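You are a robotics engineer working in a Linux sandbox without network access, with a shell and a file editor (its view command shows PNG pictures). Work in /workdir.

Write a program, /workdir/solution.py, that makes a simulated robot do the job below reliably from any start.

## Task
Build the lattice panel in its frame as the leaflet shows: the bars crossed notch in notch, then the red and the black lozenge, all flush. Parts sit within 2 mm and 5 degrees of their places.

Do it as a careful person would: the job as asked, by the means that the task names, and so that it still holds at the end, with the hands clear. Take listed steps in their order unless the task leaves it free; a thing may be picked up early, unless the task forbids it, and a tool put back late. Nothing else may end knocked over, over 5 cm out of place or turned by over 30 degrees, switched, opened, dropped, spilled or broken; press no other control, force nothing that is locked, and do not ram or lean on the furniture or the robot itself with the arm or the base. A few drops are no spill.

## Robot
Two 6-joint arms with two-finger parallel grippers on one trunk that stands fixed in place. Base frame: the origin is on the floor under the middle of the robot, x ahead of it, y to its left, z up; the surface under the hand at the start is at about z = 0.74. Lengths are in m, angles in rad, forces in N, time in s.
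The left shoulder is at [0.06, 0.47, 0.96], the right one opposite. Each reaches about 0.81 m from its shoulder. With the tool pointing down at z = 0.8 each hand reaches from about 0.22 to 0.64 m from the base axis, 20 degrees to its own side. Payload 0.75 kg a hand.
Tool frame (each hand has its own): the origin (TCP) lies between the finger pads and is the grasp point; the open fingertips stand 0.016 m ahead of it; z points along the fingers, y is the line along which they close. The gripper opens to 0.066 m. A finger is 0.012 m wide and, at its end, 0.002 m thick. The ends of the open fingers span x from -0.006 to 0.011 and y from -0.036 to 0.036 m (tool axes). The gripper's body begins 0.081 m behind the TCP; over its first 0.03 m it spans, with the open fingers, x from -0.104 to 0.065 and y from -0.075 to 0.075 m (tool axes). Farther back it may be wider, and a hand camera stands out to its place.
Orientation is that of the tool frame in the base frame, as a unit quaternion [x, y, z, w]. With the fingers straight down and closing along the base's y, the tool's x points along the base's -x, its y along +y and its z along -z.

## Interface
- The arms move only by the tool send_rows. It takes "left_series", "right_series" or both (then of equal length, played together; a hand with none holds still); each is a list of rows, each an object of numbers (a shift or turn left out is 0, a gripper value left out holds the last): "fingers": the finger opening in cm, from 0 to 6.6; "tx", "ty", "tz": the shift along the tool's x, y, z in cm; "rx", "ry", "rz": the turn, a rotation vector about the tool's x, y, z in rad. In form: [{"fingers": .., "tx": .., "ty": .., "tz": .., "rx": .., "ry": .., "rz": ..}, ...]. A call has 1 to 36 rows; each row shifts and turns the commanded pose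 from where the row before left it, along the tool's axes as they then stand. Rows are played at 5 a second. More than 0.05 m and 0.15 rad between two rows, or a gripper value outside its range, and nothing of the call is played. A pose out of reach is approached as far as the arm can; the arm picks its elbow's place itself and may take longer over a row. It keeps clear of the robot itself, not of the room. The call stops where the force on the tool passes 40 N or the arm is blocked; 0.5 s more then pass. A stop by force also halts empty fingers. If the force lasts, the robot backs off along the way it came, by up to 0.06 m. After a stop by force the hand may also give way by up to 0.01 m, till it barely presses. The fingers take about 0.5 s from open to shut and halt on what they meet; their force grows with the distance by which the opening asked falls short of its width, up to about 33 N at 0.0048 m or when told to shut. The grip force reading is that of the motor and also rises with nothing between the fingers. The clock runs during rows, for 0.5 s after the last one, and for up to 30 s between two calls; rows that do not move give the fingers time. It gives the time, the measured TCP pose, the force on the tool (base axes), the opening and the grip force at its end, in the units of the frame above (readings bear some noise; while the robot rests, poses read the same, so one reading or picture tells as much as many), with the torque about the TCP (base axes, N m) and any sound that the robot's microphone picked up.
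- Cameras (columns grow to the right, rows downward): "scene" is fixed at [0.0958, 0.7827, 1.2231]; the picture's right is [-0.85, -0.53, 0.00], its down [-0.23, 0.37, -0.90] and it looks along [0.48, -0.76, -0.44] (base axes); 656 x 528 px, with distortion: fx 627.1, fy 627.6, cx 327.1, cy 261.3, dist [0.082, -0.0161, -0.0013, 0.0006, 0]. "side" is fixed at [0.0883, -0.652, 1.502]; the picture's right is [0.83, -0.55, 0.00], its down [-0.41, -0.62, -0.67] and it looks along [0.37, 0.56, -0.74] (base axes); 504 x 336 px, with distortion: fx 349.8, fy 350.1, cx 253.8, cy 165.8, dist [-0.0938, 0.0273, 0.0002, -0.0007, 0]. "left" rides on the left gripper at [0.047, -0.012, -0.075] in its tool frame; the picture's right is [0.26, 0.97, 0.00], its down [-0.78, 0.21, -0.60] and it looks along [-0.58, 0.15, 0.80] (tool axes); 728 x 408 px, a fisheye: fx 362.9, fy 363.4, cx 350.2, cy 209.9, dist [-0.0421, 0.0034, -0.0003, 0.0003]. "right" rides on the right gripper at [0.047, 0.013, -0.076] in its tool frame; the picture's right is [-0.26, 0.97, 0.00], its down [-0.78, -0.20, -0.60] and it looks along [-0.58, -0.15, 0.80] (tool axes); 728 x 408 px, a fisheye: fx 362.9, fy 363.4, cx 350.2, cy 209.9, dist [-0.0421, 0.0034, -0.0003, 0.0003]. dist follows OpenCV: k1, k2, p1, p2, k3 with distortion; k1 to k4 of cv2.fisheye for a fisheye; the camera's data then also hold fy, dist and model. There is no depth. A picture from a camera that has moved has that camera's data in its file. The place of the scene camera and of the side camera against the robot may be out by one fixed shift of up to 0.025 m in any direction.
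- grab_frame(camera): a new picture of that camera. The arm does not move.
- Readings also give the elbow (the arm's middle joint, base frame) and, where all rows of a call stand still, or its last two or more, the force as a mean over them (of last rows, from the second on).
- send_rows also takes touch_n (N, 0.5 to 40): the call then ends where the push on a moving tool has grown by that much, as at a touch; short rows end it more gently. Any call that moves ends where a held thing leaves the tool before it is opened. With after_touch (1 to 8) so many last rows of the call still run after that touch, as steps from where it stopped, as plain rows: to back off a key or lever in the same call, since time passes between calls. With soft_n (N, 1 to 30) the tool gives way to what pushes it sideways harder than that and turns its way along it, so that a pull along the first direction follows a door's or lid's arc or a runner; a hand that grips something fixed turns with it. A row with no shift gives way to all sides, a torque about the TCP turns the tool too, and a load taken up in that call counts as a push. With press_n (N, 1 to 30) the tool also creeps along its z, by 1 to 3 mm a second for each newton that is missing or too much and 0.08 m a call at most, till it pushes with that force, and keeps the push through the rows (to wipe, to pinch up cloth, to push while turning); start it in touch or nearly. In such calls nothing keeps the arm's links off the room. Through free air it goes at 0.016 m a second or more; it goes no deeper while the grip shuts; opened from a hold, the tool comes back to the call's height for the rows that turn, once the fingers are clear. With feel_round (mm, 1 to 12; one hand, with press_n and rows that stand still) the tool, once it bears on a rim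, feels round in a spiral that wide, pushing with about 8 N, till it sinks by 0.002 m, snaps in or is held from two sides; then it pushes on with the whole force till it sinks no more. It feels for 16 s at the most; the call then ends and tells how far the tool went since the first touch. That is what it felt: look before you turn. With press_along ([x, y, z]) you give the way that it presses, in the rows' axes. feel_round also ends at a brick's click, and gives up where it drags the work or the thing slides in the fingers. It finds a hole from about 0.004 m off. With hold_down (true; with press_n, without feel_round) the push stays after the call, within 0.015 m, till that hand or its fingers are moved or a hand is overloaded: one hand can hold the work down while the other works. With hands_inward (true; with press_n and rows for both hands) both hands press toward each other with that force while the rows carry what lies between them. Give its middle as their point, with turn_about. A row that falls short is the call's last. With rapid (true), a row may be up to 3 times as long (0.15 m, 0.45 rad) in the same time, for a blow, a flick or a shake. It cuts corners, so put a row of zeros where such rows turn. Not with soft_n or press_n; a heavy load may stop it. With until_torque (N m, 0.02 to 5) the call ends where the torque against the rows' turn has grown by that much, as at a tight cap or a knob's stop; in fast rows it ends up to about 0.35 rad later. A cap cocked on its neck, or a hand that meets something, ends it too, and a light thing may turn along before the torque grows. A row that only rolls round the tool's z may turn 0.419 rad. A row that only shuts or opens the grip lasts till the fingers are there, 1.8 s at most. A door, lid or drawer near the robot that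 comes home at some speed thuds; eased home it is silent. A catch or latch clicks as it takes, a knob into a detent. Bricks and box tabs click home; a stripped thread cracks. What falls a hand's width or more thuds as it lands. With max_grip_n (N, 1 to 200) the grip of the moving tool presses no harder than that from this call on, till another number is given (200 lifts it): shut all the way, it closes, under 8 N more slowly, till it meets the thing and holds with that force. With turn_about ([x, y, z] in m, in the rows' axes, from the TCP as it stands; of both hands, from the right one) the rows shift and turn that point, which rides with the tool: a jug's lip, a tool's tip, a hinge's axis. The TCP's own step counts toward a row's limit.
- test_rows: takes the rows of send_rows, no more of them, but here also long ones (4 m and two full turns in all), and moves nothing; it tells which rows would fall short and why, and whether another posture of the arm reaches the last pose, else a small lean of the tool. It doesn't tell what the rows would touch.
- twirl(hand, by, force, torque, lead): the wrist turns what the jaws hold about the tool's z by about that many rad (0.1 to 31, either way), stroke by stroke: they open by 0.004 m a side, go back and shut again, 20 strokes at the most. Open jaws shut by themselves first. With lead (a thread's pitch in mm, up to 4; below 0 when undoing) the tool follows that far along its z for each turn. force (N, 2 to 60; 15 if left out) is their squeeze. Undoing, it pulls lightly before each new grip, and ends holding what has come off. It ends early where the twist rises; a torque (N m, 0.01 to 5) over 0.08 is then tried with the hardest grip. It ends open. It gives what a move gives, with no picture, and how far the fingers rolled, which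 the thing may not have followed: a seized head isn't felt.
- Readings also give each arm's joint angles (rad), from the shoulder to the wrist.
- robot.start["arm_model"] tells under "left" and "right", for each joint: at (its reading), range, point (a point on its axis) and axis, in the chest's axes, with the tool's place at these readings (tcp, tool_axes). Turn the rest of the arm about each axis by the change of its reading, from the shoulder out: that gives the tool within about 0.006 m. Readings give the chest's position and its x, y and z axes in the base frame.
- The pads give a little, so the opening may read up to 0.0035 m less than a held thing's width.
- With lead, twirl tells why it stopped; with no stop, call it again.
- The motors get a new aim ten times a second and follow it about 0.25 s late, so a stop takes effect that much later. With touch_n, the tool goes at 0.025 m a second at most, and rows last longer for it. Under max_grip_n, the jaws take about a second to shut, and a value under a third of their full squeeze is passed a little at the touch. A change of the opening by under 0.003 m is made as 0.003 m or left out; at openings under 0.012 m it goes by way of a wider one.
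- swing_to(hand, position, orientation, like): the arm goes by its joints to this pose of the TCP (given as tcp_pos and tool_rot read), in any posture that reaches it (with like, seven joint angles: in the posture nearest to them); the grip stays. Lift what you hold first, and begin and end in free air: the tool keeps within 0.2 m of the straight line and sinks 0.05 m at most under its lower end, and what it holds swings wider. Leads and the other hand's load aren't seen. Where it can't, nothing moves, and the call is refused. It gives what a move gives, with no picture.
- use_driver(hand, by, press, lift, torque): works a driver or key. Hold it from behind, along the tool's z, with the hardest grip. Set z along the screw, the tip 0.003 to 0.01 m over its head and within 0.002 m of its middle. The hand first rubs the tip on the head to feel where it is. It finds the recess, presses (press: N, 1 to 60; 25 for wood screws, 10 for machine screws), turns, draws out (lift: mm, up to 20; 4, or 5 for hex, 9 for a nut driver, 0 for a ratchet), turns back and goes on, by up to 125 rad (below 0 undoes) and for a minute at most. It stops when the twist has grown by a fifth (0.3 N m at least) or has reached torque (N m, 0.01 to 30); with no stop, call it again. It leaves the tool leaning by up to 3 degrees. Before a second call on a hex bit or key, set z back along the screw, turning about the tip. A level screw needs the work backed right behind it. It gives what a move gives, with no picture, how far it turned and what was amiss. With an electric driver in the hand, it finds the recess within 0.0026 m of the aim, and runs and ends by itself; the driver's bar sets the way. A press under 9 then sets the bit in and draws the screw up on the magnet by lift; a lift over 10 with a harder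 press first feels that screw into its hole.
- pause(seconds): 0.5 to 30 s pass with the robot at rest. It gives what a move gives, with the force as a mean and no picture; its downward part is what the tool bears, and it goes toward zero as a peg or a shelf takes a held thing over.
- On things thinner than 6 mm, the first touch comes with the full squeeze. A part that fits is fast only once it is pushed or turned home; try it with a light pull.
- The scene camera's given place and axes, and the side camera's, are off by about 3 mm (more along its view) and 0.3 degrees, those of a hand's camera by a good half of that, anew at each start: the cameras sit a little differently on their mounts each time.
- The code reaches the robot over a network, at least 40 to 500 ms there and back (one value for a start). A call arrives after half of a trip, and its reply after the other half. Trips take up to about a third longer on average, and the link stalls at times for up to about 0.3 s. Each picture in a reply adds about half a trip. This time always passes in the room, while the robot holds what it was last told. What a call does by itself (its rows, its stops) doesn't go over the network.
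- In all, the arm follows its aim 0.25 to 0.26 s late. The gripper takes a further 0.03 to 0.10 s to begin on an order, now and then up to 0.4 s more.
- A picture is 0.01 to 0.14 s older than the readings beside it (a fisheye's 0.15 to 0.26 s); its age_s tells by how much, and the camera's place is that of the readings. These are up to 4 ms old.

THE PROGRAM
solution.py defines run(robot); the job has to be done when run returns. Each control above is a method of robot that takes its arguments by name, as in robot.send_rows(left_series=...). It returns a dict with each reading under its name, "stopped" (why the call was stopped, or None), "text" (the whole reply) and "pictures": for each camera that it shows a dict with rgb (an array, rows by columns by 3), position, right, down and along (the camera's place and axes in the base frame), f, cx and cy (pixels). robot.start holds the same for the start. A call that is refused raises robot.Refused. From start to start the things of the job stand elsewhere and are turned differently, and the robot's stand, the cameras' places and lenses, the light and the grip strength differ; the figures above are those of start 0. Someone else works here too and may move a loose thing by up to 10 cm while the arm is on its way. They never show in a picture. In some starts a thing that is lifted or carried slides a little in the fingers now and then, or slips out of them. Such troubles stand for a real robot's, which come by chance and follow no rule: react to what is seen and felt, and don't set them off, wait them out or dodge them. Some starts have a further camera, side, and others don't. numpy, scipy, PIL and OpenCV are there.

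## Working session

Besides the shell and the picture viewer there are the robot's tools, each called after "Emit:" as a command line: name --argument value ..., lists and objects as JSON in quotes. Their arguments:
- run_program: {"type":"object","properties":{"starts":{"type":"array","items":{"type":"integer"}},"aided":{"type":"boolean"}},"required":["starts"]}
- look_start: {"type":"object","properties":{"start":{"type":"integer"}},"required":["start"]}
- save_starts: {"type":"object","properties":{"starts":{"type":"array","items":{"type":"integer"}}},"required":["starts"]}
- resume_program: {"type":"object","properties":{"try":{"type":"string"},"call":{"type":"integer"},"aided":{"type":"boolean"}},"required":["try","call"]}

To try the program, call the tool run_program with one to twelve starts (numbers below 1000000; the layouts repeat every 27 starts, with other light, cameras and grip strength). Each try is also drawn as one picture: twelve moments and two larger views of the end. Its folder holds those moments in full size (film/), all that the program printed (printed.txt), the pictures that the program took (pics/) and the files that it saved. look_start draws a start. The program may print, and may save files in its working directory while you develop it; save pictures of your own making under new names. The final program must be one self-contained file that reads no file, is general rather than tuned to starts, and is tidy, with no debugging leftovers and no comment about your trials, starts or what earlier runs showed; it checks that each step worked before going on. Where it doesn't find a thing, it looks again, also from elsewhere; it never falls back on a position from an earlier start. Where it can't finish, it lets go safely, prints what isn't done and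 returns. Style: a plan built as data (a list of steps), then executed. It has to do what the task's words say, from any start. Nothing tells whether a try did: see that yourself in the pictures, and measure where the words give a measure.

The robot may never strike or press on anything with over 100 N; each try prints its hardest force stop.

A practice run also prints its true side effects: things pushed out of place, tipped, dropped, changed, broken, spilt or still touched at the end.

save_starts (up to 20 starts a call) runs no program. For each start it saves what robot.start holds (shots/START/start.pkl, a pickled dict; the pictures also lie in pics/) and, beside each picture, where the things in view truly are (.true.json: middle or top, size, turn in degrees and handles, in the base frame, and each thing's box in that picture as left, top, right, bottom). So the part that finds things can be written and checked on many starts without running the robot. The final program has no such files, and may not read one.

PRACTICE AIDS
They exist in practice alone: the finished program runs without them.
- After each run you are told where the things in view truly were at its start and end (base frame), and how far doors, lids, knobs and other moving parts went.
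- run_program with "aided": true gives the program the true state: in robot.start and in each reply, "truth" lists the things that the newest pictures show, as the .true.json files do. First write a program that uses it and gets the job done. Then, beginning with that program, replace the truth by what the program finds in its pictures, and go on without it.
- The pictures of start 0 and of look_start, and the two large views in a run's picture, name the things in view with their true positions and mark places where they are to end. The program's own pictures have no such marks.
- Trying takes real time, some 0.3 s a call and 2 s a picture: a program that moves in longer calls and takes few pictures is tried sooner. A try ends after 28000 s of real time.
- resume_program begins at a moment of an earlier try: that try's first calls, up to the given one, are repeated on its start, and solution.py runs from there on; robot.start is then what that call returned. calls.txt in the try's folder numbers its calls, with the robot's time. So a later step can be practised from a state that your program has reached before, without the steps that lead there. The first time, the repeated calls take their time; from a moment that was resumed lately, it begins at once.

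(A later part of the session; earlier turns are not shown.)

```bash
cd /workdir; cat src/d_scene.py src/e_bench.py
```

```text
# ---------------------------------------------------------------- parts, slots and obstacles

HALF_TURNS = np.array([np.eye(4), spin(Z, np.pi)])
FIXTURE_TOP, SLOT_FLOOR = TABLE + 10 * MM, TABLE + 6 * MM
LEAFLET_SLOPE = 65 * DEG
SHOWS_TABLE, PLAINLY_TABLE = 0.4, 0.66


@dataclass(eq=False)
class Part:
    """A bar or a slat. Its place has z up; roll counts its quarter turns about its length (2: notches down)."""
    kind: str
    place: np.ndarray
    roll: int = 0

    def __post_init__(self):
        self.roll %= 4 if self.kind == "bar" else 2

    @property
    def shape(self):
        return SHAPES[self.kind]

    @property
    def pose(self):
        return self.place @ spin(X, self.roll * np.pi / 2)

    @pose.setter
    def pose(self, value):
        self.place = value @ spin(X, -self.roll * np.pi / 2)

    @property
    def flat(self):
        return self.roll % 2 == 1

    @property
    def size(self):
        return self.shape.size[[0, 2, 1] if self.flat else [0, 1, 2]]

    @property
    def outline(self):
        """Points along its four long edges, in the axes of its place."""
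        return np.array(list(itertools.product(np.linspace(-1, 1, 9), (-1, 1), (-1, 1)))) * self.size / 2

    def at(self, place):
        return Part(self.kind, place, self.roll)

    def moved(self, by):
        return self.at(by @ self.place)

    def turned(self):
        """The same part, with its place's x the other way."""
        return Part(self.kind, self.place @ HALF_TURNS[1], -self.roll)


def slat_slots(kind, cells):
    return [Part(kind, level(x * PITCH / 2, y * PITCH / 2, -10.5 * MM, -45 * DEG * np.sign(x * y))) for x, y in cells]


SLOTS = ([Part("bar", level(k * PITCH, 0, -10 * MM, 90 * DEG)) for k in (1, 0, -1)]
         + [Part("bar", level(0, k * PITCH, -10 * MM, 0), 2) for k in (-1, 0, 1)]
         + slat_slots("red", [(1, 1), (-1, -1), (1, -1), (-1, 1)])
         + slat_slots("black", [(3, 1), (1, 3), (-1, -3), (-3, -1), (3, -1), (1, -3), (-1, 3), (-3, 1)]))


def blocks_of(things):
    """The blocks of (shape, pose) pairs, as planes in the base frame."""
    out = [np.zeros((0, 8, 4))]
    for shape, place in things:
        normals = shape.blocks[..., :3] @ place[:3, :3].T
        out.append(np.dstack([normals, shape.blocks[..., 3] + normals @ place[:3, 3]]))
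    return np.concatenate(out)


@functools.lru_cache
def frame_with(bars):
    """The shape of the frame with bars in these slots."""
    shape = copy.copy(SHAPES["frame"])
    edges = [slot.shape.edges[::2] @ slot.pose[:3, :3].T + np.outer((1, 0, 0, 0), slot.pose[:3, 3]) for slot in bars]
    shape.edges = np.concatenate([shape.edges] + edges)
    shape.blocks = np.concatenate([shape.blocks, blocks_of([(slot.shape, slot.pose) for slot in bars])])
    return shape


def distance_to(blocks, points):
    """How far each point lies outside the nearest block; negative inside one."""
    out = np.full(points.shape[:-1], np.inf)
    for planes in blocks:
        out = np.minimum(out, (points @ planes[:, :3].T - planes[:, 3]).max(-1))
    return out


def upright_block(points, top):
    """The smallest box round these points of the table."""
    corners = cv2.boxPoints(cv2.minAreaRect((points / MM).astype(np.float32))).astype(float) * MM
    return planes_of((corners[cv2.convexHull(corners.astype(np.float32), returnPoints=False)[:, 0]], TABLE - 1, top))


def leaflet_block(points):
    """A wedge round the leaflet, given its footprint: the face that leans back, and two flanks."""
    hull = cv2.convexHull((points / MM).astype(np.float32))
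    corners = cv2.approxPolyDP(hull, 8, True)[:, 0].astype(float) * MM
    a, b = max(zip(corners, np.roll(corners, -1, 0)), key=lambda e: min(e[0][1] - e[1][1], 0.25) * 10 - e[0][0] - e[1][0])
    facing = unit(np.cross(np.r_[b - a, 0], Z))
    normals = [facing * np.sin(LEAFLET_SLOPE) + Z * np.cos(LEAFLET_SLOPE), turn(-Z * 60 * DEG) @ facing, turn(Z * 60 * DEG) @ facing]
    return np.array([np.r_[n, n @ np.r_[p, TABLE]] for n, p in zip(normals, (a, a, b))])


def areas(ground, mask):
    """The connected stretches of a map as sets of points, largest first, without threads and slivers."""
    count, labels = cv2.connectedComponents(cv2.morphologyEx(mask.astype(np.uint8), cv2.MORPH_OPEN, np.ones((5, 5), np.uint8)))
    found = sorted((ground.points[labels == k] for k in range(1, count)), key=len, reverse=True)
    return [area for area in found if min(cv2.minAreaRect(area.astype(np.float32))[1]) > 22 * MM]


def stands_on_fixture(ground, bare, place, length):
    """Whether something covers the table on both sides of a part, as the rack and the board do."""
    along = np.arange(-length / 2, length / 2, CELL)[:, None] * X
    sides = [lookup(bare, ground.cells(carry(place, along + side * 17 * MM * Y))) for side in (1, -1)]
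    return (np.maximum(*sides) < SHOWS_TABLE).sum() * CELL > min(0.4 * length, 30 * MM)


def find_fixtures(ground, bare, table, things):
    """Blocks for what covers the table besides the known things: the low fixtures, and the leaflet."""
    points = ground.at_height(TABLE + 5 * MM)
    unexplained = (distance_to(table, points) < -15 * MM) & (distance_to(things, points) > 6 * MM)
    far = areas(ground, unexplained & (bare < PLAINLY_TABLE) & (points[..., 0] > 0.6))
    leaflet = [leaflet_block(area) for area in far if area[:, 0].max() > 0.88 and np.ptp(area[:, 1]) > 0.3][:1]
    low = areas(ground, unexplained & (bare < SHOWS_TABLE) & (distance_to(leaflet, points) > 10 * MM))
    return np.reshape([upright_block(area, FIXTURE_TOP) for area in low], (-1, 8, 4)), np.reshape(leaflet, (-1, 3, 4))


def showing(views, part, count):
    """The nearest views that show most of a part."""
    views = [v for v in views if lookup(v.clear, v.pixels(carry(part.place, part.outline * 0.8))).mean() > 0.6]
    return sorted(views, key=lambda v: norm(v.eye - part.place[:3, 3]))[:count]


def recognise(views, kind, rough, floor, scenery=()):
    """How a part lies near a rough place: on edge or flat, and which way its notches face. Gives a score and the part."""
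    options = []
    for roll in range(4 if kind == "bar" else 2):
        part = Part(kind, rough, roll)
        part.place = level(*rough[:2, 3], (FIXTURE_TOP if part.flat and floor == SLOT_FLOOR else floor) + part.size[2] / 2, yaw_of(rough))
        doubt = spread(part.place, (4, 3, 0.5), (0.3, 0.2, 1 if kind == "bar" else 3))
        part.pose, score = search(views, part.shape, part.pose, doubt, scenery)
        options.append((score, part))
    note("options", scores=[o[0] for o in options])  # dbg
    score, part = max(options, key=lambda option: option[0] - option[1].flat * (0.1 if floor == SLOT_FLOOR else 0.03))
    if kind == "bar" and not part.flat:
        up, down = (notch_contrast(views, options[roll][1].pose) for roll in (0, 2))
        score, part = options[0 if up > 1.4 * down else 2]
    return score, part


# ---------------------------------------------------------------- the bench as the robot knows it

SIDE = {"left": 1, "right": -1}
TABLE_VIEWS = [(0.28, 0.40, 1.06, 0, -5), (0.43, 0.42, 1.06, 0, 0), (0.56, 0.40, 1.04, 0, 15),
               (0.50, 0.14, 1.05, 0, 10), (0.40, 0.10, 1.06, 0, 0), (0.27, 0.12, 1.06, 0, -5)]
FRAME_VIEWS = [(-0.14, 0.02, 0.94, 45, 0), (-0.10, 0.03, 0.97, 0, 15), (-0.10, 0.10, 0.93, -45, 0), (-0.05, 0.16, 0.97, -90, 0)]
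LEAST_MATCH = {"bar": 0.66, "red": 0.5, "black": 0.5}
CARRYING_HEIGHT = PANEL + 28 * MM
SWING = 0.18    # how far a held part may swing down in the fingers without harm, in rad

BODY = np.array([(x, y, z) for x in (-104, -20, 65) for y in (-75, 0, 75) for z in (-81, -111)]
                + list(itertools.product((-135, 75), (-80, 0, 80), (-135, -200)))) * MM
TRUNK_FRONT, TRUNK_TOP = 0.168, 0.93
FRAME_SLAB = Shape("frame", (264, 264, 24), [box(-132, 132, -132, 132, -24, 0)], [box(-132, 132, -132, 132, -24, 0)], 20)


def finger_points(opening):
    """Points along the edges of both fingers, in the tool's axes."""
    tips = np.array([(8.3, 0), (8.3, 1.8), (-1.5, 0), (-1.5, 1.8)])
    flare = np.array([(0.2, 0.1), (0.2, 0.435), (-0.36, 0.1), (-0.36, 0.435)])
    points = np.concatenate([np.c_[tips + flare * d, np.full(4, 15.5 - d)] for d in (0, 3, 6, 9, 12, 16, 20, 26, 34)]) * MM
    points += Y * opening / 2
    return np.concatenate([points, points * (1, -1, 1)])


def clear_of_trunk(points):
    """How far each point lies ahead of the trunk or over it."""
    return np.maximum(points[..., 0] - TRUNK_FRONT, points[..., 2] - TRUNK_TOP)


def resting_pose(hand):
    return hand_pose((0.25, 0.42 * SIDE[hand], 1.06))


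class Bench:
    def __init__(self, arms):
        self.arms = arms
        self.frame = self.home = None
        self.surveys = 0
        self.filled, self.loose, self.mistaken = [], [], []
        self.table = np.zeros((0, 8, 4))
        self.fixtures, self.leaflet = np.zeros((0, 8, 4)), np.zeros((0, 3, 4))

    def panel(self):
        """The frame and the parts in it, as (shape, pose) pairs."""
        return [(SHAPES["frame"], self.frame)] + [(slot.shape, self.frame @ slot.pose) for slot in self.filled]

    def others(self, part=None):
        return [(other.shape, other.pose) for other in self.loose if other is not part]

    def obstacles(self, part=None):
        return np.concatenate([blocks_of(self.panel() + self.others(part)), self.fixtures])

    def room(self, points, part=None):
        """How far points just over the table are from its edge and from all that is on it."""
        blocks = np.concatenate([blocks_of([(FRAME_SLAB, self.frame)] + self.others(part)), self.fixtures])
        return np.min([distance_to(blocks, points), distance_to(self.leaflet, points), -distance_to(self.table, points)], 0)

    def floor_under(self, part):
        """What an upright part stands on in this place: the frame, a slot of the rack or the board, or the table."""
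        foot = part.place[:3, 3] * (1, 1, 0) + (TABLE + 1 * MM) * Z
        if distance_to(blocks_of([(FRAME_SLAB, self.frame)]), foot) < 0:
            return PANEL
        return SLOT_FLOOR if distance_to(self.fixtures, foot) < -4 * MM else TABLE

    # ------------------------------------------------------------ getting about

    def cleared(self, arm, tool):
        """The pose, lifted and drawn back until the hand and its load pass over the work, by the leaflet and the trunk."""
        points = carry(tool, np.concatenate([BODY, finger_points(OPEN)]))
        if arm.held:
            load = carry(arm.held.place, arm.held.outline)
            points = np.concatenate([points, carry(tool, load) - SWING * norm(load - TIP)[:, None] * Z])
        lift = max(0.0, CARRYING_HEIGHT - points[:, 2].min())
        body = carry(tool, BODY) + Z * lift
        back = (body[body[:, 2] < TRUNK_TOP + 8 * MM, 0] - TRUNK_FRONT - 4 * MM).min(initial=0.0)
        for planes in self.leaflet:
            depth = planes[:, 3] + 12 * MM - (points + Z * lift) @ planes[:, :3].T
            back += max(0.0, (depth / -planes[:, 0]).min(1).max())
        return within_reach(arm.hand, pose((-back, 0, lift)) @ tool)

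    def travel(self, arm, target, fingers=None, alone=True):
        """Takes the hand up, across and down to the target, with the other arm out of the way."""
        for other in self.arms.values():
            if alone and other is not arm and norm(gap(other.tool, resting_pose(other.hand))[:3]) > 0.04:
                self.travel(other, resting_pose(other.hand), alone=False)
        start, target = arm.tool, within_reach(arm.hand, target)
        up, over = self.cleared(arm, start), self.cleared(arm, target)
        legs = [arm.route(a, b) if norm(gap(a, b)) > 3 * MM else [] for a, b in ((start, up), (up, over), (over, target))]
        path = legs[0] + [self.cleared(arm, m) for m in legs[1]] + legs[2]
        arm.follow(path[:-1] + [target], fingers, True)
        if norm(gap(arm.tool, target)[:3]) > 0.025:
            raise Trouble(f"the {arm.hand} arm did not get through")

    def take_views(self, arm, spots, origin=(0, 0)):
        views, side = [], SIDE[arm.hand]
        for x, y, z, yaw, lean in spots:
            target = hand_pose((origin[0] + x, origin[1] + y * side, z), yaw * side * DEG, lean * DEG)
            self.travel(arm, self.cleared(arm, target), None if arm.held else OPEN)
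            views.append(arm.look())
        return views

    # ------------------------------------------------------------ finding things

    def take_stock(self, views):
        """Finds the loose parts, the table's edges and whatever else stands on it."""
        ground = Ground(0.16, 0.96, -0.72, 0.76)
        bare = ground.bare(views)
        self.table = upright_block(areas(ground, bare > SHOWS_TABLE)[0], TABLE + 1)[None]
        self.loose, on_table = [], [(FRAME_SLAB, self.frame)]
        for kind in ("bar", "red", "black"):
            for rough in self.candidates(views, kind):
                near = showing(views, Part(kind, rough), 4)
                if near:
                    mounted = stands_on_fixture(ground, bare, rough, SHAPES[kind].size[0])
                    floor = PANEL if self.floor_under(Part(kind, rough)) == PANEL else SLOT_FLOOR if mounted else TABLE
                    part = recognise(near, kind, rough, floor)[1]
                    self.loose.append(part)
                    on_table += [] if mounted else [(part.shape, part.pose)]
        self.fixtures, self.leaflet = find_fixtures(ground, bare, self.table, blocks_of(on_table))
        note("stock", loose=[vars(p).copy() for p in self.loose], fixtures=self.fixtures, leaflet=self.leaflet, table=self.table, frame=self.frame)  # dbg

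    def candidates(self, views, kind):
        """The likeliest places of the parts of a kind that are not yet in the frame."""
        slots = [slot for slot in SLOTS if slot.kind == kind]
        known = [self.frame @ slot.place for slot in slots if slot in self.filled]
        count = len(slots) - len(known) - sum(arm.held.kind == kind for arm in self.arms.values() if arm.held)
        known += [part.place for part in self.mistaken if part.kind == kind]
        height, step = (TABLE + 24 * MM, 2) if kind == "bar" else (TABLE + 12 * MM, 6)
        found = Ground(0.2, 0.87, -0.7, 0.7).matches(views, SHAPES[kind], height, np.arange(0, 180, step) * DEG, len(slots) + 6)
        return [place for score, place in found
                if score > LEAST_MATCH[kind] and place[0, 3] < 0.825 and distance_to(self.table, place[:3, 3]) < 0
                and all(norm(gap(place, other)[:2]) > 15 * MM for other in known)][:count]
```

```bash
cd /workdir; cat src/f_routes.py
```

```text
# ---------------------------------------------------------------- choosing grips and routes
# Every choice has a cost: about 1 is a little awkward, and infinite cannot be done.

LEANS = np.arange(-25, 46, 5) * DEG
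RELAY_COST, HANDOVER_COST, SLIDE_COST = 2.5, 8.0, 30.0
RELEASE = 15 * MM

# Where the fingertips go: mm from the middle, mm under the top, cost. Deep and central grips hold best.
BAR_GRIPS = [(-12, 16, 0), (12, 16, 0.1), (-17, 16, 0.3), (17, 16, 0.4), (-23, 16, 1), (23, 16, 1.1), (-29, 15, 1.8),
             (-20, 11, 2.5), (-44, 14, 4)]
SLAT_GRIPS = [(-1, 14.5, 0), (-1, 12, 0.4), (4, 12, 0.6), (-6, 12, 0.7), (-1, 9.5, 1.3), (-4, 7, 2.5), (-14, 9, 3)]


def grip_pose(offset, height, lean):
    """The tool's pose in a part's place, with the fingertips at this offset and height."""
    return hand_pose((offset, 0, height), 0, lean) @ pose(-TIP)


def grips(part):
    """Tool poses in a part's place and their costs: a row for each point to hold it by, a column for each lean."""
    if part.flat:
        points = [(-29, 7, 0)] if part.kind == "bar" else [(-18, 6, 0)]
        lean_costs = np.where((LEANS > 0) & (LEANS < 32 * DEG), np.abs(LEANS - 15 * DEG) * 3, np.inf)
    else:
        points = BAR_GRIPS if part.kind == "bar" else SLAT_GRIPS
        lean_costs = np.maximum(LEANS / (35 * DEG), -LEANS / (22 * DEG)) ** 2 + 1.5 * ramp(LEANS, 35 * DEG, 45 * DEG)
    poses = [[grip_pose(offset * MM, part.size[2] / 2 - depth * MM, lean) for lean in LEANS] for offset, depth, _ in points]
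    return np.array(poses), np.array(points)[:, 2:] + lean_costs


def hand_costs(bench, arm, tools, spare=1.0):
    """The arm's effort at these poses, as far as the gripper's body stays clear of the work, the leaflet and the trunk."""
    cost = arm.effort(tools, spare)
    reached = np.isfinite(cost)
    body = carry(tools[reached], BODY)
    room = np.min([body[..., 2] - PANEL, distance_to(bench.leaflet, body), clear_of_trunk(body)], 0).min(-1)
    cost[reached] += np.where(room > (4 + 6 * spare) * MM, 0, np.inf)
    return cost


def crowding(blocks, points):
    """The cost of sets of points coming close to the blocks."""
    middle = points.reshape(-1, 3).mean(0)
    reach = norm(points - middle).max() + 5 * MM
    nearest = distance_to([b for b in blocks if distance_to([b], middle) < reach], points).min(-1)
    return np.where(nearest > -2 * MM, 6 * ramp(nearest, 2.5 * MM, -2 * MM) ** 2, np.inf)


def ways_to_take(bench, arm, part):
    """Cost, tool pose and opening for each grip, either way round.

    A slat that is hard to reach may be met askew: the closing fingers then turn and tip it into line.
    """
    poses, base = grips(part)
    floor = bench.floor_under(part)
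    obstacles = list(bench.obstacles(part))
    if part.kind == "bar" and not part.flat and floor == SLOT_FLOOR:     # the rack is open between its combs
        obstacles = list(blocks_of(bench.panel() + bench.others(part)))
    if not part.flat:
        obstacles.append(np.array([np.r_[Z, floor]]))
    best, tools, openings = np.full((2,) + base.shape, np.inf), np.zeros((2,) + poses.shape), np.zeros((2,) + base.shape)
    options = [(0, 0, 10 if floor == PANEL else 15, 0), (0, 0, 7, 0.8)]
    if part.kind != "bar" and not part.flat and floor == TABLE:
        options += [(twist, tip, 15 + abs(twist) * 0.55, 2 + (twist / 28) ** 2 + (tip / 14) ** 2)
                    for tip in (0, 14, -14, 27, -27) for twist in (0, 15, -15, 30, -30, 45, -45) if twist or tip]
    for twist, tip, play, extra in options:
        if extra > best.min() + 1:
            continue
        skew = spin(Z, twist * DEG) @ spin(X, tip * DEG)
        askew = skew @ poses
        askew[..., :3, 3] += (carry(poses, [TIP]) - carry(askew, [TIP]))[..., 0, :]
        candidates = (part.place @ HALF_TURNS)[:, None, None] @ askew
        opening = part.size[1] + play * MM
        cost = base + extra + hand_costs(bench, arm, candidates)
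        better = cost < best
        if better.any():
            cost[better] += crowding(obstacles, carry(candidates[better], finger_points(opening)))
            if twist:
                cost += min(6, crowding(obstacles, carry(raised(part.place @ spin(Z, twist * DEG), 3 * MM), part.outline)))
            better = cost < best
            best[better], tools[better], openings[better] = cost[better], candidates[better], opening
    return best, tools, openings


def seat_crowding(slot, poses):
    """These tool poses on a part, as they lie in the frame either way round, and what they cost there."""
    around = [(SHAPES["frame"], np.eye(4))] + [(other.shape, other.pose) for other in SLOTS[:min(6, SLOTS.index(slot))]]
    local = (slot.place @ HALF_TURNS).reshape((2,) + (1,) * (poses.ndim - 2) + (4, 4)) @ poses
    steep = 8 * ramp(-poses[..., 2, 2], np.cos(36 * DEG), np.cos(44 * DEG))
    return local, steep + crowding(blocks_of(around), carry(local, finger_points(RELEASE - 4 * MM)))


def seat_costs(bench, arm, slot, poses, spare=1.0):
    local, cost = seat_crowding(slot, poses)
    return cost + hand_costs(bench, arm, bench.frame @ local, spare)


def held_seat_costs(bench, arm, slot):
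    """The cost of putting the held part into the slot, either way round."""
    return seat_costs(bench, arm, slot, inverse(arm.held.place)[None], 0.25)[:, 0]


def free_spots(bench, part, avoid=()):
    """Level places on the table where a part can stand with room for the fingers, and their costs."""
    xs, ys = np.meshgrid(np.arange(0.25, 0.7, 0.016), np.arange(-0.56, 0.6, 0.02))
    middles = np.c_[xs.ravel(), ys.ravel(), np.full(xs.size, TABLE + 3 * MM)]
    room = bench.room(middles, part)
    places = np.array([spin(Z, yaw) for yaw in np.arange(0, 180, 15) * DEG])[None].repeat((room > 21 * MM).sum(), 0)
    places[..., :3, 3] = middles[room > 21 * MM, None]
    axis = carry(places, np.linspace(-0.5, 0.5, 9)[:, None] * X * part.size[0])
    least = np.minimum(bench.room(axis, part), distance_to(avoid, axis)).min(-1)
    places[..., 2, 3] = TABLE + part.size[2] / 2
    cost = ramp(least, 30 * MM, 12 * MM) + 1.5 * ramp(-distance_to(bench.table, axis).max(-1), 50 * MM, 12 * MM)
    return places[least > 12 * MM], cost[least > 12 * MM]


def rail_spots(bench, part):
    """Places on the frame's rails where a part can stand for a moment, and their costs."""
    play = FRAME_OUT - part.size[0] / 2
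    places = np.array([bench.frame @ spin(Z, k * np.pi / 2) @ level(121 * MM, along * play, part.size[2] / 2, 90 * DEG)
                       for k in range(4) for along in np.linspace(-0.9, 0.9, 9)])
    room = distance_to(blocks_of(bench.others(part)), carry(places, part.outline)).min(-1)
    cost = 1.5 + 1.5 * ramp(-distance_to(bench.table, places[:, :3, 3]), 50 * MM, 12 * MM)
    return places[room > 12 * MM], cost[room > 12 * MM]


def spot_costs(bench, arm, spots, poses):
    """The cost of each of these tool poses at each spot, either way round: an array of 2 by spots by poses."""
    places = spots @ HALF_TURNS[:, None]
    return np.stack([hand_costs(bench, arm, places @ grip) for grip in poses], -1)


class Relay:
    """The spots where a part may be stood on its way to a slot, and the cost of going on from each."""

    def __init__(self, bench, slot):
        poses, base = grips(slot)
        self.spots, self.onward = (np.concatenate(both) for both in zip(free_spots(bench, slot), rail_spots(bench, slot)))
        self.direct = {hand: seat_costs(bench, arm, slot, poses).min(0) for hand, arm in bench.arms.items()}
        self.at_spots = {hand: spot_costs(bench, arm, self.spots, poses[0]).min(0) for hand, arm in bench.arms.items()}
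        self.onward += RELAY_COST + np.min([(self.at_spots[h] + (base + self.direct[h]).min(0)).min(1) for h in HANDS], 0)

    def finish(self, hand):
        """For each grip of this hand, the least cost of getting the part into the slot."""
        return np.minimum(self.direct[hand], (self.at_spots[hand] + self.onward[:, None]).min(0, initial=np.inf))


@dataclass
class Take:
    cost: float
    arm: Arm
    part: Part
    grip: np.ndarray = None     # the tool's pose in the part's place; None where the part has to be slid clear first
    opening: float = 0.0


def roll_after_handover(giver, roll):
    return (roll - SIDE[giver.hand]) % 4


def best_take(bench, part, roll, finish):
    """The cheapest way to take a part that is to end with this roll, given each hand's further costs by grip."""
    takes = []
    for hand, arm in bench.arms.items():
        cost, tools, openings = ways_to_take(bench, arm, part)
        if part.flat:
            ends = np.array([roll_after_handover(arm, way.roll) for way in (part, part.turned())])
            cost += np.where((ends == roll) | (part.kind != "bar"), HANDOVER_COST, np.inf)[:, None, None]
            takes.append(Take(SLIDE_COST + touching_pose(bench, arm, part)[0], arm, part))
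        else:
            cost += finish(hand) if part.roll == roll else np.inf
        at = np.unravel_index(cost.argmin(), cost.shape)
        takes.append(Take(cost[at], arm, part, inverse(part.place) @ tools[at], openings[at]))
    return min(takes, key=lambda take: take.cost)


def touching_pose(bench, arm, part, offset=0.0):
    """The cost and the tool's pose for resting the shut fingertips on top of a part."""
    top = carry(part.place, (offset, 0, part.size[2] / 2))
    options = list(itertools.product(np.arange(-90, 91, 15) * DEG, np.arange(0, 51, 10) * DEG))
    tools = np.array([hand_pose(top, yaw, lean) @ pose(-TIP) for yaw, lean in options])
    tools[:, 2, 3] += top[2] - carry(tools, finger_points(0))[..., 2].min(1)
    cost = hand_costs(bench, arm, tools) + np.array(options)[:, 1] * 2 + 0.3 * np.abs(tools[:, :3, 0] @ part.place[:3, 0])
    cost += crowding(blocks_of(bench.others(part)), carry(tools, finger_points(0)))
    return cost.min(), tools[cost.argmin()]


def side_view(bench, arm, part):
    """The tool's pose from which the camera sees a part from the side, at a slant."""
    options = np.array(list(itertools.product(np.arange(-90, 91, 15) * DEG, (0, 15 * DEG, 30 * DEG))))
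    sight = arm.model.mount[:3, 3] + (0.11 + 0.35 * part.size[0]) * (turn(-Y * 22 * DEG) @ Z)
    tools = np.array([bench.cleared(arm, hand_pose(part.place[:3, 3], yaw, lean) @ pose(-sight)) for yaw, lean in options])
    cost = arm.effort(tools) + 3 * (np.cos(options[:, 0] - yaw_of(part.place)) ** 2) + 2 * np.abs(options[:, 1] - 20 * DEG)
    return tools[(cost + 0.3 * norm(arm.model.joints(tools) - arm.q)).argmin()]


# ---------------------------------------------------------------- where the frame can go

FRAME_RIM = np.concatenate([carry(spin(Z, k * np.pi / 2), [(FRAME_OUT, y, -20 * MM) for y in np.linspace(-1, 1, 45) * FRAME_OUT])
                            for k in range(4)])
RAIL_GRIPS = np.array([spin(Z, k * np.pi / 2) @ level(122 * MM, along * PITCH / 2, 0, 90 * DEG) @ half @ grip_pose(0, -10 * MM, lean * DEG)
                       for k in range(4) for along in (-3, -1, 1, 3) for half in HALF_TURNS for lean in (-15, 0, 15, 30)])
RAIL_OPENING = 32 * MM


def swept_block(bench, shift):
    corners = carry(bench.frame, FRAME_RIM)[:, :2]
    return upright_block(np.concatenate([corners, corners + shift[:2]]), PANEL)


def in_the_way(bench, shift):
    """The loose parts that the frame would meet on this shift."""
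    steps = np.linspace(0, 1, 2 + int(norm(shift) / 0.02))[1:, None, None] * shift
    back, slab = inverse(bench.frame), FRAME_SLAB.blocks
    room = lambda points: distance_to(slab, carry(back, points) * (1, 1, 0) - 10 * MM * Z).min()
    outlines = [(part, carry(part.place, part.outline)) for part in bench.loose]
    return [part for part, points in outlines if room(points - steps) < min(9 * MM, room(points) - 1 * MM)]


def can_shift(bench, shift):
    """Whether the frame stays on the table and clear of the fixtures on this shift."""
    rim = carry(bench.frame, FRAME_RIM)
    room = lambda points: np.minimum(distance_to(bench.fixtures, points), distance_to(bench.leaflet, points)).min()
    path = rim + np.linspace(0, 1, 2 + int(norm(shift) / 0.02))[1:, None, None] * shift
    return distance_to(bench.table, rim + shift).max() < 35 * MM and room(path) > min(10 * MM, room(rim) - 2 * MM)


def rail_grip(bench, shift):
    """The cost, the arm and its grip on a rail for shifting the frame. A pull in line with its middle is best."""
    tools = bench.frame @ RAIL_GRIPS
    arm_of_force = tools[:, :3, 3] + tools[:, :3, :3] @ TIP - bench.frame[:3, 3]
    cost = (np.cross(arm_of_force, unit(shift))[:, 2] / 0.045) ** 2 + (arm_of_force @ shift < 0) + (1 + tools[:, 2, 2]) * 5
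    beside = finger_points(RAIL_OPENING)
    blocks = np.concatenate([blocks_of(bench.panel()[1:] + bench.others()), bench.fixtures])
    cost += crowding(blocks, carry(tools, beside)) + crowding(bench.fixtures, carry(pose(shift) @ tools, beside))
    totals = [(cost + hand_costs(bench, arm, tools) + hand_costs(bench, arm, pose(shift) @ tools), arm) for arm in bench.arms.values()]
    total, arm = min(totals, key=lambda option: option[0].min())
    return total.min(), arm, RAIL_GRIPS[total.argmin()]


def best_shift(bench, slots):
    """The shift of the frame, maybe none, that best brings these slots within reach; the first one has to be."""
    shifts = [np.array([x, y, 0]) * MM for x in range(-200, 31, 10) for y in range(-120, 121, 10) if np.hypot(x, y) > 15]
    shifts = np.array([np.zeros(3)] + [shift for shift in shifts if can_shift(bench, shift)])
    frames = np.array([pose(shift) @ bench.frame for shift in shifts])
    totals = np.where(norm(shifts) > 0, 10 + 50 * norm(shifts), 0)
    for slot in slots:
        poses, base = grips(slot)
        local, cost = seat_crowding(slot, poses)
        usable = np.isfinite(cost + base)
        tools = frames[:, None] @ local[usable]
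        costs = [2 * (hand_costs(bench, arm, tools) + (cost + base)[usable]).min(1)
                 + RELAY_COST * (hand == ("right" if slot.kind == "bar" else "left")) * (2 if slot.kind == "bar" else 0.4)
                 for hand, arm in bench.arms.items()]
        totals += np.minimum(np.min(costs, 0), 1000 if slot is slots[0] else 25)
    best, least = shifts[0], totals[0]
    for k in np.argsort(totals):
        if totals[k] < least:
            total = totals[k] + sum(RELAY_COST * (4 if p.kind == "bar" or p.flat else 1) for p in in_the_way(bench, shifts[k]))
            total += rail_grip(bench, shifts[k])[0] if total < least else 0
            if total < least:
                best, least = shifts[k], total
    note("shift", shift=best, cost=least, unshifted=totals[0])  # dbg
    return best
```

```bash
cd /workdir; cat src/g_skills.py
```

```text
# ---------------------------------------------------------------- looking closely

FAINT, FAIR, PLAIN = 0.42, 0.53, 0.68   # scores for how well a picture shows a thing in a pose


def planar(place, shift, yaw):
    return spread(place, np.r_[np.ones(2) * shift, 1e-3], (1e-3, 1e-3, yaw))


def sight_frame(bench, view, held=None):
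    """Updates the frame's place from a view; gives its pose as that view's arm has to take it."""
    known, slack = bench.frame, camera_spread(view, bench.frame, 0.7, 0.15)
    shape = frame_with(tuple(slot for slot in bench.filled if slot.kind == "bar"))
    in_hand = [(held.shape, held.pose)] if held else []
    best, found = 0, known
    for doubt, radii in ((planar(known, 2, 0.7), (10, 5, 3, 2)), (planar(known, 10, 4), (28, 16, 8, 3, 2))):
        rough = fit(view, SHAPES["frame"], known, doubt + slack, bench.panel()[1:] + in_hand, radii).pose
        for shift in ((1.5, 1.5), (8, 1), (1, 8)):      # the rails alone may leave one direction open
            if best < PLAIN:
                place, score = search([view], shape, rough, planar(rough, shift, 0.3) + slack, in_hand)
                best, found = max((best, found), (score, place), key=lambda option: option[0])
    note("frame", shape="frame", pose=found, support=best, step=gap(found, known))  # dbg
    if best < FAIR:
        raise Trouble("the frame is not where it was")
    found = fit(view, shape, found, planar(found, 0.5, 0.15) + slack / 4, in_hand, (3, 2)).pose
    bench.frame = level(*found[:2, 3], PANEL, yaw_of(found))
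    return found


def squared(place):
    """A held part's place in the tool's axes, as the two pads line it up."""
    axis = place[:3, 1] * np.sign(place[1, 1])
    out = pose(TIP) @ pose(rotation=turn(unit(np.cross(axis, Y)) * np.arccos(min(1.0, axis[1])))) @ pose(-TIP) @ place
    out[1, 3] = 0
    return out


def sight_held(arm, view):
    """Measures how the part sits in the fingers, where it may have slid or swung. Tells whether it could."""
    held = arm.held
    guess, pinch = view.tool @ squared(held.place), carry(view.tool, TIP)
    fits = []
    for sink, pitch in itertools.product((0, 3, 6, 9), (0, 3, -3, 6, -6, 10, -10, 15, -15, 20, -20, 26, -26)):
        start = nudged(pose(pinch), np.r_[-Z * sink * MM, guess[:3, 1] * pitch * DEG]) @ pose(-pinch) @ guess
        doubt = spread(start, (1, 0.4, 1), (0.8, 1, 0.3), pinch)
        fits.append(fit(view, held.shape, held.at(start).pose, doubt, radii=(3, 3, 3, 2)))
        if fits[0].support > 0.78:
            break
    found = max(fits, key=lambda f: f.support)
    if found.support < max(0.78, fits[0].support + 0.2):
        found = fits[0]
    note("held", shape=held.kind, pose=found.pose, support=found.support, tries=[f.support for f in fits], step=gap(inverse(guess) @ found.pose, held.at(np.eye(4)).pose), roll=held.roll, guess=guess)  # dbg
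    if found.support > 0.55:
        held.pose = inverse(view.tool) @ found.pose
    return found.support > 0.55


def viewing_pose(part, grip):
    """Where the camera sees all of a part that is to be taken with this grip."""
    behind = part.size[0] / 2 + (carry(grip, TIP) @ grip[:3, 0] if part.kind == "bar" else 0) * -1
    tool = part.place @ grip @ pose((behind - 15 * MM, 0, -0.045 - 0.17 * part.size[0]))
    return raised(tool, max(0.0, CARRYING_HEIGHT - carry(tool, TIP)[2]))


def sight_loose(bench, view, part):
    """Finds a loose part anew close by. Tells whether it lies as it was thought to."""
    yaws = yaw_of(part.place) + np.arange(-12, 13, 3) * DEG
    ground = Ground.around(part.place, part.size[0] / 2 + 0.04)
    score, rough = ground.matches([view], part.shape, part.place[2, 3] + part.size[2] / 2 - 2 * MM, yaws, 1, 12 * MM)[0]
    scenery = bench.panel() + bench.others(part)
    options = [recognise([view], part.kind, start, bench.floor_under(part), scenery) for start in (part.place, rough)]
    support, found = max(options, key=lambda option: option[0])
    step = gap(found.place, part.place)
    note("loose", shape=part.kind, pose=found.pose, support=support, score=score, step=step, roll=(part.roll, found.roll))  # dbg
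    if support < FAINT:
        raise Trouble(f"a {NAMES[part.kind]} is not where it was")
    as_thought = found.roll == part.roll and norm(step[:3]) < 7 * MM and norm(step[3:]) < 7 * DEG
    part.place, part.roll = found.place, found.roll
    return as_thought


def sight_slot(bench, arm, slot):
    """Looks at a slot from the side. Gives how well a part shows there, and how proud its two ends stand."""
    bench.travel(arm, side_view(bench, arm, slot.moved(bench.frame)), OPEN)
    view = arm.look()
    frame = sight_frame(bench, view)
    seat = frame @ slot.place
    scenery = [(SHAPES["frame"], frame)] + [(other.shape, frame @ other.pose) for other in bench.filled if other is not slot]
    options = []
    for lift, doubt in ((0, 0.5), (3, 2), (9, 3)):
        start = raised(seat, lift * MM)
        place, score = search([view], slot.shape, slot.at(start).pose,
                              spread(start, (0.4, 0.3, doubt), (1, doubt * MM / slot.size[0] * 2 / DEG, 0.3)), scenery)
        options.append((score - 0.04 * bool(lift), place))
    score, place = max(options, key=lambda option: option[0])
    ends = carry(inverse(seat) @ place, np.outer((-0.5, 0.5), X * slot.size[0]))[:, 2]
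    note("slot", shape=slot.kind, pose=place, support=[o[0] for o in options], seen=0, ends=ends, slot=SLOTS.index(slot), seat=seat, frame=frame)  # dbg
    return score, ends


# ---------------------------------------------------------------- handling parts

NAMES = {"bar": "bar", "red": "red slat", "black": "black slat"}


def holds(arm):
    return arm.held is not None and -3.5 * MM < arm.opening - arm.held.size[1] < 2 * MM


def check_hold(arm):
    if not holds(arm):
        raise Trouble(f"the {arm.hand} hand has no proper hold of the {NAMES[arm.held.kind]}")


def close_on(arm, part):
    """Shuts the fingers on a part and notes how it sits in them."""
    held = part.at(squared(inverse(arm.tool) @ part.place))
    arm.held = held if held.place[0, 0] < 0 else held.turned()
    arm.set_fingers(0)
    check_hold(arm)


def let_go(arm, play=8 * MM):
    """Opens the fingers a little. Gives the part where it was left."""
    part, arm.held = arm.held.moved(arm.tool), None
    arm.set_fingers(part.size[1] + play)
    return part


def pick(bench, take):
    """Takes a loose part. Tells whether it did; a part that lies otherwise than thought needs a new choice."""
    arm, part = take.arm, take.part
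    note("pick", hand=arm.hand, kind=part.kind, place=part.place, grip=take.grip, cost=take.cost, opening=take.opening)  # dbg
    bench.travel(arm, viewing_pose(part, take.grip), OPEN)
    if not sight_loose(bench, arm.look(), part):
        return False
    target = part.place @ take.grip
    arm.glide(raised(target, 16 * MM), 20 * MM, take.opening)
    arm.glide(target, 6 * MM)
    note("reach", miss=gap(inverse(part.place) @ arm.tool, take.grip))  # dbg
    if norm(gap(arm.tool, target)[:3]) > 2.5 * MM:
        arm.glide(target, 3 * MM)
    if arm.tool[2, 3] - target[2, 3] > 4 * MM:
        raise Trouble(f"the fingers came down on something by the {NAMES[part.kind]}")
    bench.loose.remove(part)
    close_on(arm, part)
    arm.glide(raised(arm.tool, bench.cleared(arm, arm.tool)[2, 3] - arm.tool[2, 3]), 10 * MM)
    check_hold(arm)
    sight_held(arm, arm.look())
    return True


def hover(bench, arm, place):
    """Brings the held part over a place and takes a picture."""
    bench.travel(arm, bench.cleared(arm, place @ inverse(arm.held.place)))
    check_hold(arm)
    return arm.look()


def set_down(bench, arm, spots, costs):
    """Stands the held part on the best of these spots."""
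    costs = costs + spot_costs(bench, arm, spots, inverse(arm.held.place)[None])[..., 0]
    if not np.isfinite(costs).any():
        raise Trouble("there is no room to put the part down")
    way, index = np.unravel_index(costs.argmin(), costs.shape)
    spot = spots[index] @ HALF_TURNS[way]
    note("set_down", hand=arm.hand, spot=spot)  # dbg
    sight_held(arm, hover(bench, arm, spot))
    at = lambda height: raised(spot, height * MM) @ inverse(arm.held.place)
    arm.glide(at(5), 14 * MM)
    arm.follow([at(height) for height in (3, 1, -1)])
    arm.push(-2 * Z, -3.5 * Z, -3.5 * Z)
    check_hold(arm)
    arm.push(-1 * Z)
    part = let_go(arm, 14 * MM)
    note("left", miss=gap(inverse(spot) @ part.place, np.eye(4)))  # dbg
    part.place = level(*part.place[:2, 3], spot[2, 3], yaw_of(part.place))
    bench.loose.append(part)
    arm.glide(raised(arm.tool, 16 * MM), 8 * MM)
    return part


def work_in(arm, seat):
    """Lowers the held part into its seat, anew where it lands on the rim, stirring where it binds. Tells whether it went in."""
    def at(height, aside=0.0):
        return seat @ pose((0, aside * MM, height * MM)) @ inverse(arm.held.place)

    def offset():
        check_hold(arm)
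        return gap(arm.tool @ arm.held.place, seat)[:3] / MM

    def sinks_to(goal, aside=0.0):
        now = offset()[2]
        arm.follow([at(height, aside) for height in np.linspace(now, goal, 2 + int(abs(now - goal) / 2.5))[1:]])
        note("height", at=gap(inverse(seat) @ arm.tool @ arm.held.place, np.eye(4)))  # dbg
        return offset()[2]

    for aside in (0, 0, 1, -1):
        arm.glide(at(25, aside), 8 * MM)
        if norm(gap(arm.tool, at(25, aside))[:2]) > 1.5 * MM:
            arm.glide(at(23.5, aside), 3 * MM)
        note("height", at=gap(inverse(seat) @ arm.tool @ arm.held.place, np.eye(4)))  # dbg
        if sinks_to(13, aside) < 17:
            break
    else:
        return False
    for goal in (5, -2):
        sinks_to(goal)
        for down, sideways in ((2.5, 1.5), (4, 2.2)):
            if offset()[2] > goal + 3.2:
                arm.stir(down, sideways, -offset())
                note("stirred", at=gap(inverse(seat) @ arm.tool @ arm.held.place, np.eye(4)))  # dbg
        if offset()[2] > 8.5:
            return False
    return offset()[2] < 5 or arm.held.kind != "bar"


def insert(bench, arm, slot):
    """Fits the held part into its slot. Tells whether it did; if not, the part is still in the hand."""
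    for offset in (0, 1.2 * MM, -1.2 * MM):
        costs = held_seat_costs(bench, arm, slot)
        if not np.isfinite(costs.min()):
            return False
        way = costs.argmin()
        seat = slot.place @ HALF_TURNS[way] @ pose(offset * X)
        note("insert", hand=arm.hand, slot=SLOTS.index(slot), cost=costs.min(), held=arm.held.place)  # dbg
        view = hover(bench, arm, bench.frame @ seat)
        if not sight_held(arm, view) and slot.kind == "bar":
            return False
        frame = sight_frame(bench, view, arm.held.moved(view.tool))
        if not np.isfinite(held_seat_costs(bench, arm, slot)[way]):
            return False
        went_in = work_in(arm, frame @ seat)
        arm.push(-1 * Z)
        if went_in:
            let_go(arm)
            arm.glide(raised(arm.tool, 22 * MM), 8 * MM)
            return True
        arm.glide(raised(arm.tool, 24 * MM), 6 * MM)
    return False


def press_on(bench, part, offset):
    """Works a part down under the shut fingertips."""
    options = [(*touching_pose(bench, arm, part, offset), arm) for arm in bench.arms.values()]
    cost, tool, arm = min(options, key=lambda option: option[0])
    if np.isfinite(cost):
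        bench.travel(arm, bench.cleared(arm, tool), 0)
        arm.glide(raised(tool, 3 * MM), 8 * MM)
        arm.follow([raised(tool, -depth * MM) for depth in (0, 2, 3)])
        arm.stir(4, 1.5, part.place[:3, 1])
        for _ in range(2):
            arm.push(-4 * Z, -7 * Z, -7 * Z)
        note("pressed", height=(arm.tool - tool)[2, 3] / MM)  # dbg
        arm.push(-1 * Z)
        arm.glide(raised(arm.tool, 15 * MM), 8 * MM)


def see_home(bench, arm, slot):
    """Makes sure that the slot's part sits flush, pressing it down where it stands proud."""
    for presses_left in (2, 1, 0):
        score, ends = sight_slot(bench, arm, slot)
        if score > 0.25 and ends.max() < (1.5 if presses_left else 2.5) * MM:
            bench.filled.append(slot)
            return
        if presses_left:
            side = np.sign(ends[1] - ends[0])
            press_on(bench, slot.moved(raised(bench.frame, max(0.0, ends @ (0.5 - 0.33 * side, 0.5 + 0.33 * side)))), 0.33 * side * slot.size[0])
    raise Trouble(f"the {NAMES[slot.kind]} does not sit flush")


def hand_over(bench, giver):
    """Passes a part that lay flat to the other hand, which takes it by its faces. Gives that arm."""
    side = SIDE[giver.hand]
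    taker = bench.arms["right" if side > 0 else "left"]
    upright = spin(X, side * np.pi / 2)
    place = level(0.36, 0, 0.86, 0) @ spin(X, -side * 45 * DEG)
    bench.travel(giver, place @ inverse(giver.held.place))
    check_hold(giver)
    sight_held(giver, giver.look())
    held = giver.held.moved(giver.tool)
    part = Part(held.kind, held.place @ upright, roll_after_handover(giver, held.roll))
    grip = grip_pose((29 if part.kind == "bar" else 14) * MM, 0, -10 * DEG)
    bench.travel(taker, part.place @ grip @ pose((10 * MM, 0, -50 * MM)), 30 * MM, alone=False)
    found, score = search([taker.look()], part.shape, part.pose, spread(part.place, 1.5, 1.5))
    note("offered", shape=part.kind, pose=found, support=score, step=gap(found, part.pose))  # dbg
    if score > FAINT:
        part.pose = found
    taker.glide(part.place @ grip @ pose(-14 * MM * Z), 14 * MM)
    taker.glide(part.place @ grip, 5 * MM)
    note("reach", miss=gap(inverse(part.place) @ taker.tool, grip))  # dbg
    close_on(taker, part)
    let_go(giver, 16 * MM)
    giver.glide(giver.tool @ pose(-50 * MM * Z), 12 * MM)
    check_hold(taker)
    sight_held(taker, taker.look())
    return taker


def slide_clear(bench, arm, part):
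    """Draws a flat part out into the open under a fingertip, so that there is room to grip it."""
    tool = touching_pose(bench, arm, part)[1]
    bench.travel(arm, viewing_pose(part, inverse(part.place) @ tool), OPEN)
    if not sight_loose(bench, arm.look(), part):
        return
    outline = carry(part.place, part.outline * (1, 1, 0))
    start = bench.room(outline, part).min()
    options = []
    for length, angle in itertools.product((15, 30, 45), np.arange(0, 360, 20) * DEG):
        shift = turn(Z * angle) @ X * length * MM
        room = bench.room(outline + np.linspace(0.2, 1, 5)[:, None, None] * shift, part).min(1)
        options.append((min(room[-1], 25 * MM) - 0.1 * norm(shift) - (room.min() < min(start, 3 * MM)), shift))
    shift = max(options, key=lambda option: option[0])[1]
    tool = touching_pose(bench, arm, part)[1]
    note("slide", shift=shift, place=part.place)  # dbg
    arm.glide(raised(tool, 10 * MM), 16 * MM, 0)
    arm.follow([raised(tool, -depth * MM) for depth in (-6, -2, 2, 6, 9)])
    arm.follow(between(raised(tool, -9 * MM), pose(shift) @ raised(tool, -9 * MM), 2 + int(norm(shift) / (4 * MM))))
    part.place = pose((arm.tool - tool)[:3, 3] * (1, 1, 0)) @ part.place
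    arm.glide(raised(arm.tool, 20 * MM), 6 * MM)


def drag_frame(bench, shift):
    """Shifts the frame over the table by one of its rails."""
    cost, arm, grip = rail_grip(bench, shift)
    if not np.isfinite(cost):
        raise Trouble("no rail of the frame can be gripped")
    note("drag", hand=arm.hand, shift=shift, grip=grip, frame=bench.frame)  # dbg
    bench.travel(arm, raised(bench.frame @ grip, 60 * MM), OPEN)
    target = sight_frame(bench, arm.look()) @ grip
    arm.glide(raised(target, 18 * MM), 20 * MM, RAIL_OPENING)
    arm.glide(target, 6 * MM)
    arm.set_fingers(0)
    if not 14 * MM < arm.opening < 23 * MM:
        raise Trouble("the hand missed the frame's rail")
    start = arm.tool
    goal = pose(shift) @ start
    arm.glide(goal, 8 * MM, free=False)
    lag = gap(goal, arm.tool)[:3].clip(-8 * MM, 8 * MM) * (1, 1, 0)
    arm.follow([pose(lag * 0.5) @ goal, pose(lag * 0.8) @ goal])
    arm.glide(arm.tool)
    moved = arm.tool @ inverse(start) @ bench.frame
    bench.frame = level(*moved[:2, 3], PANEL, yaw_of(moved))
    note("dragged", lag=lag, miss=gap(arm.tool, goal))  # dbg
    arm.set_fingers(RAIL_OPENING)
    arm.glide(raised(arm.tool, 18 * MM), 8 * MM)
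    bench.travel(arm, bench.cleared(arm, hand_pose(bench.frame[:3, 3] + (-0.1, 0.03 * SIDE[arm.hand], 0.16))), OPEN)
    sight_frame(bench, arm.look())
```

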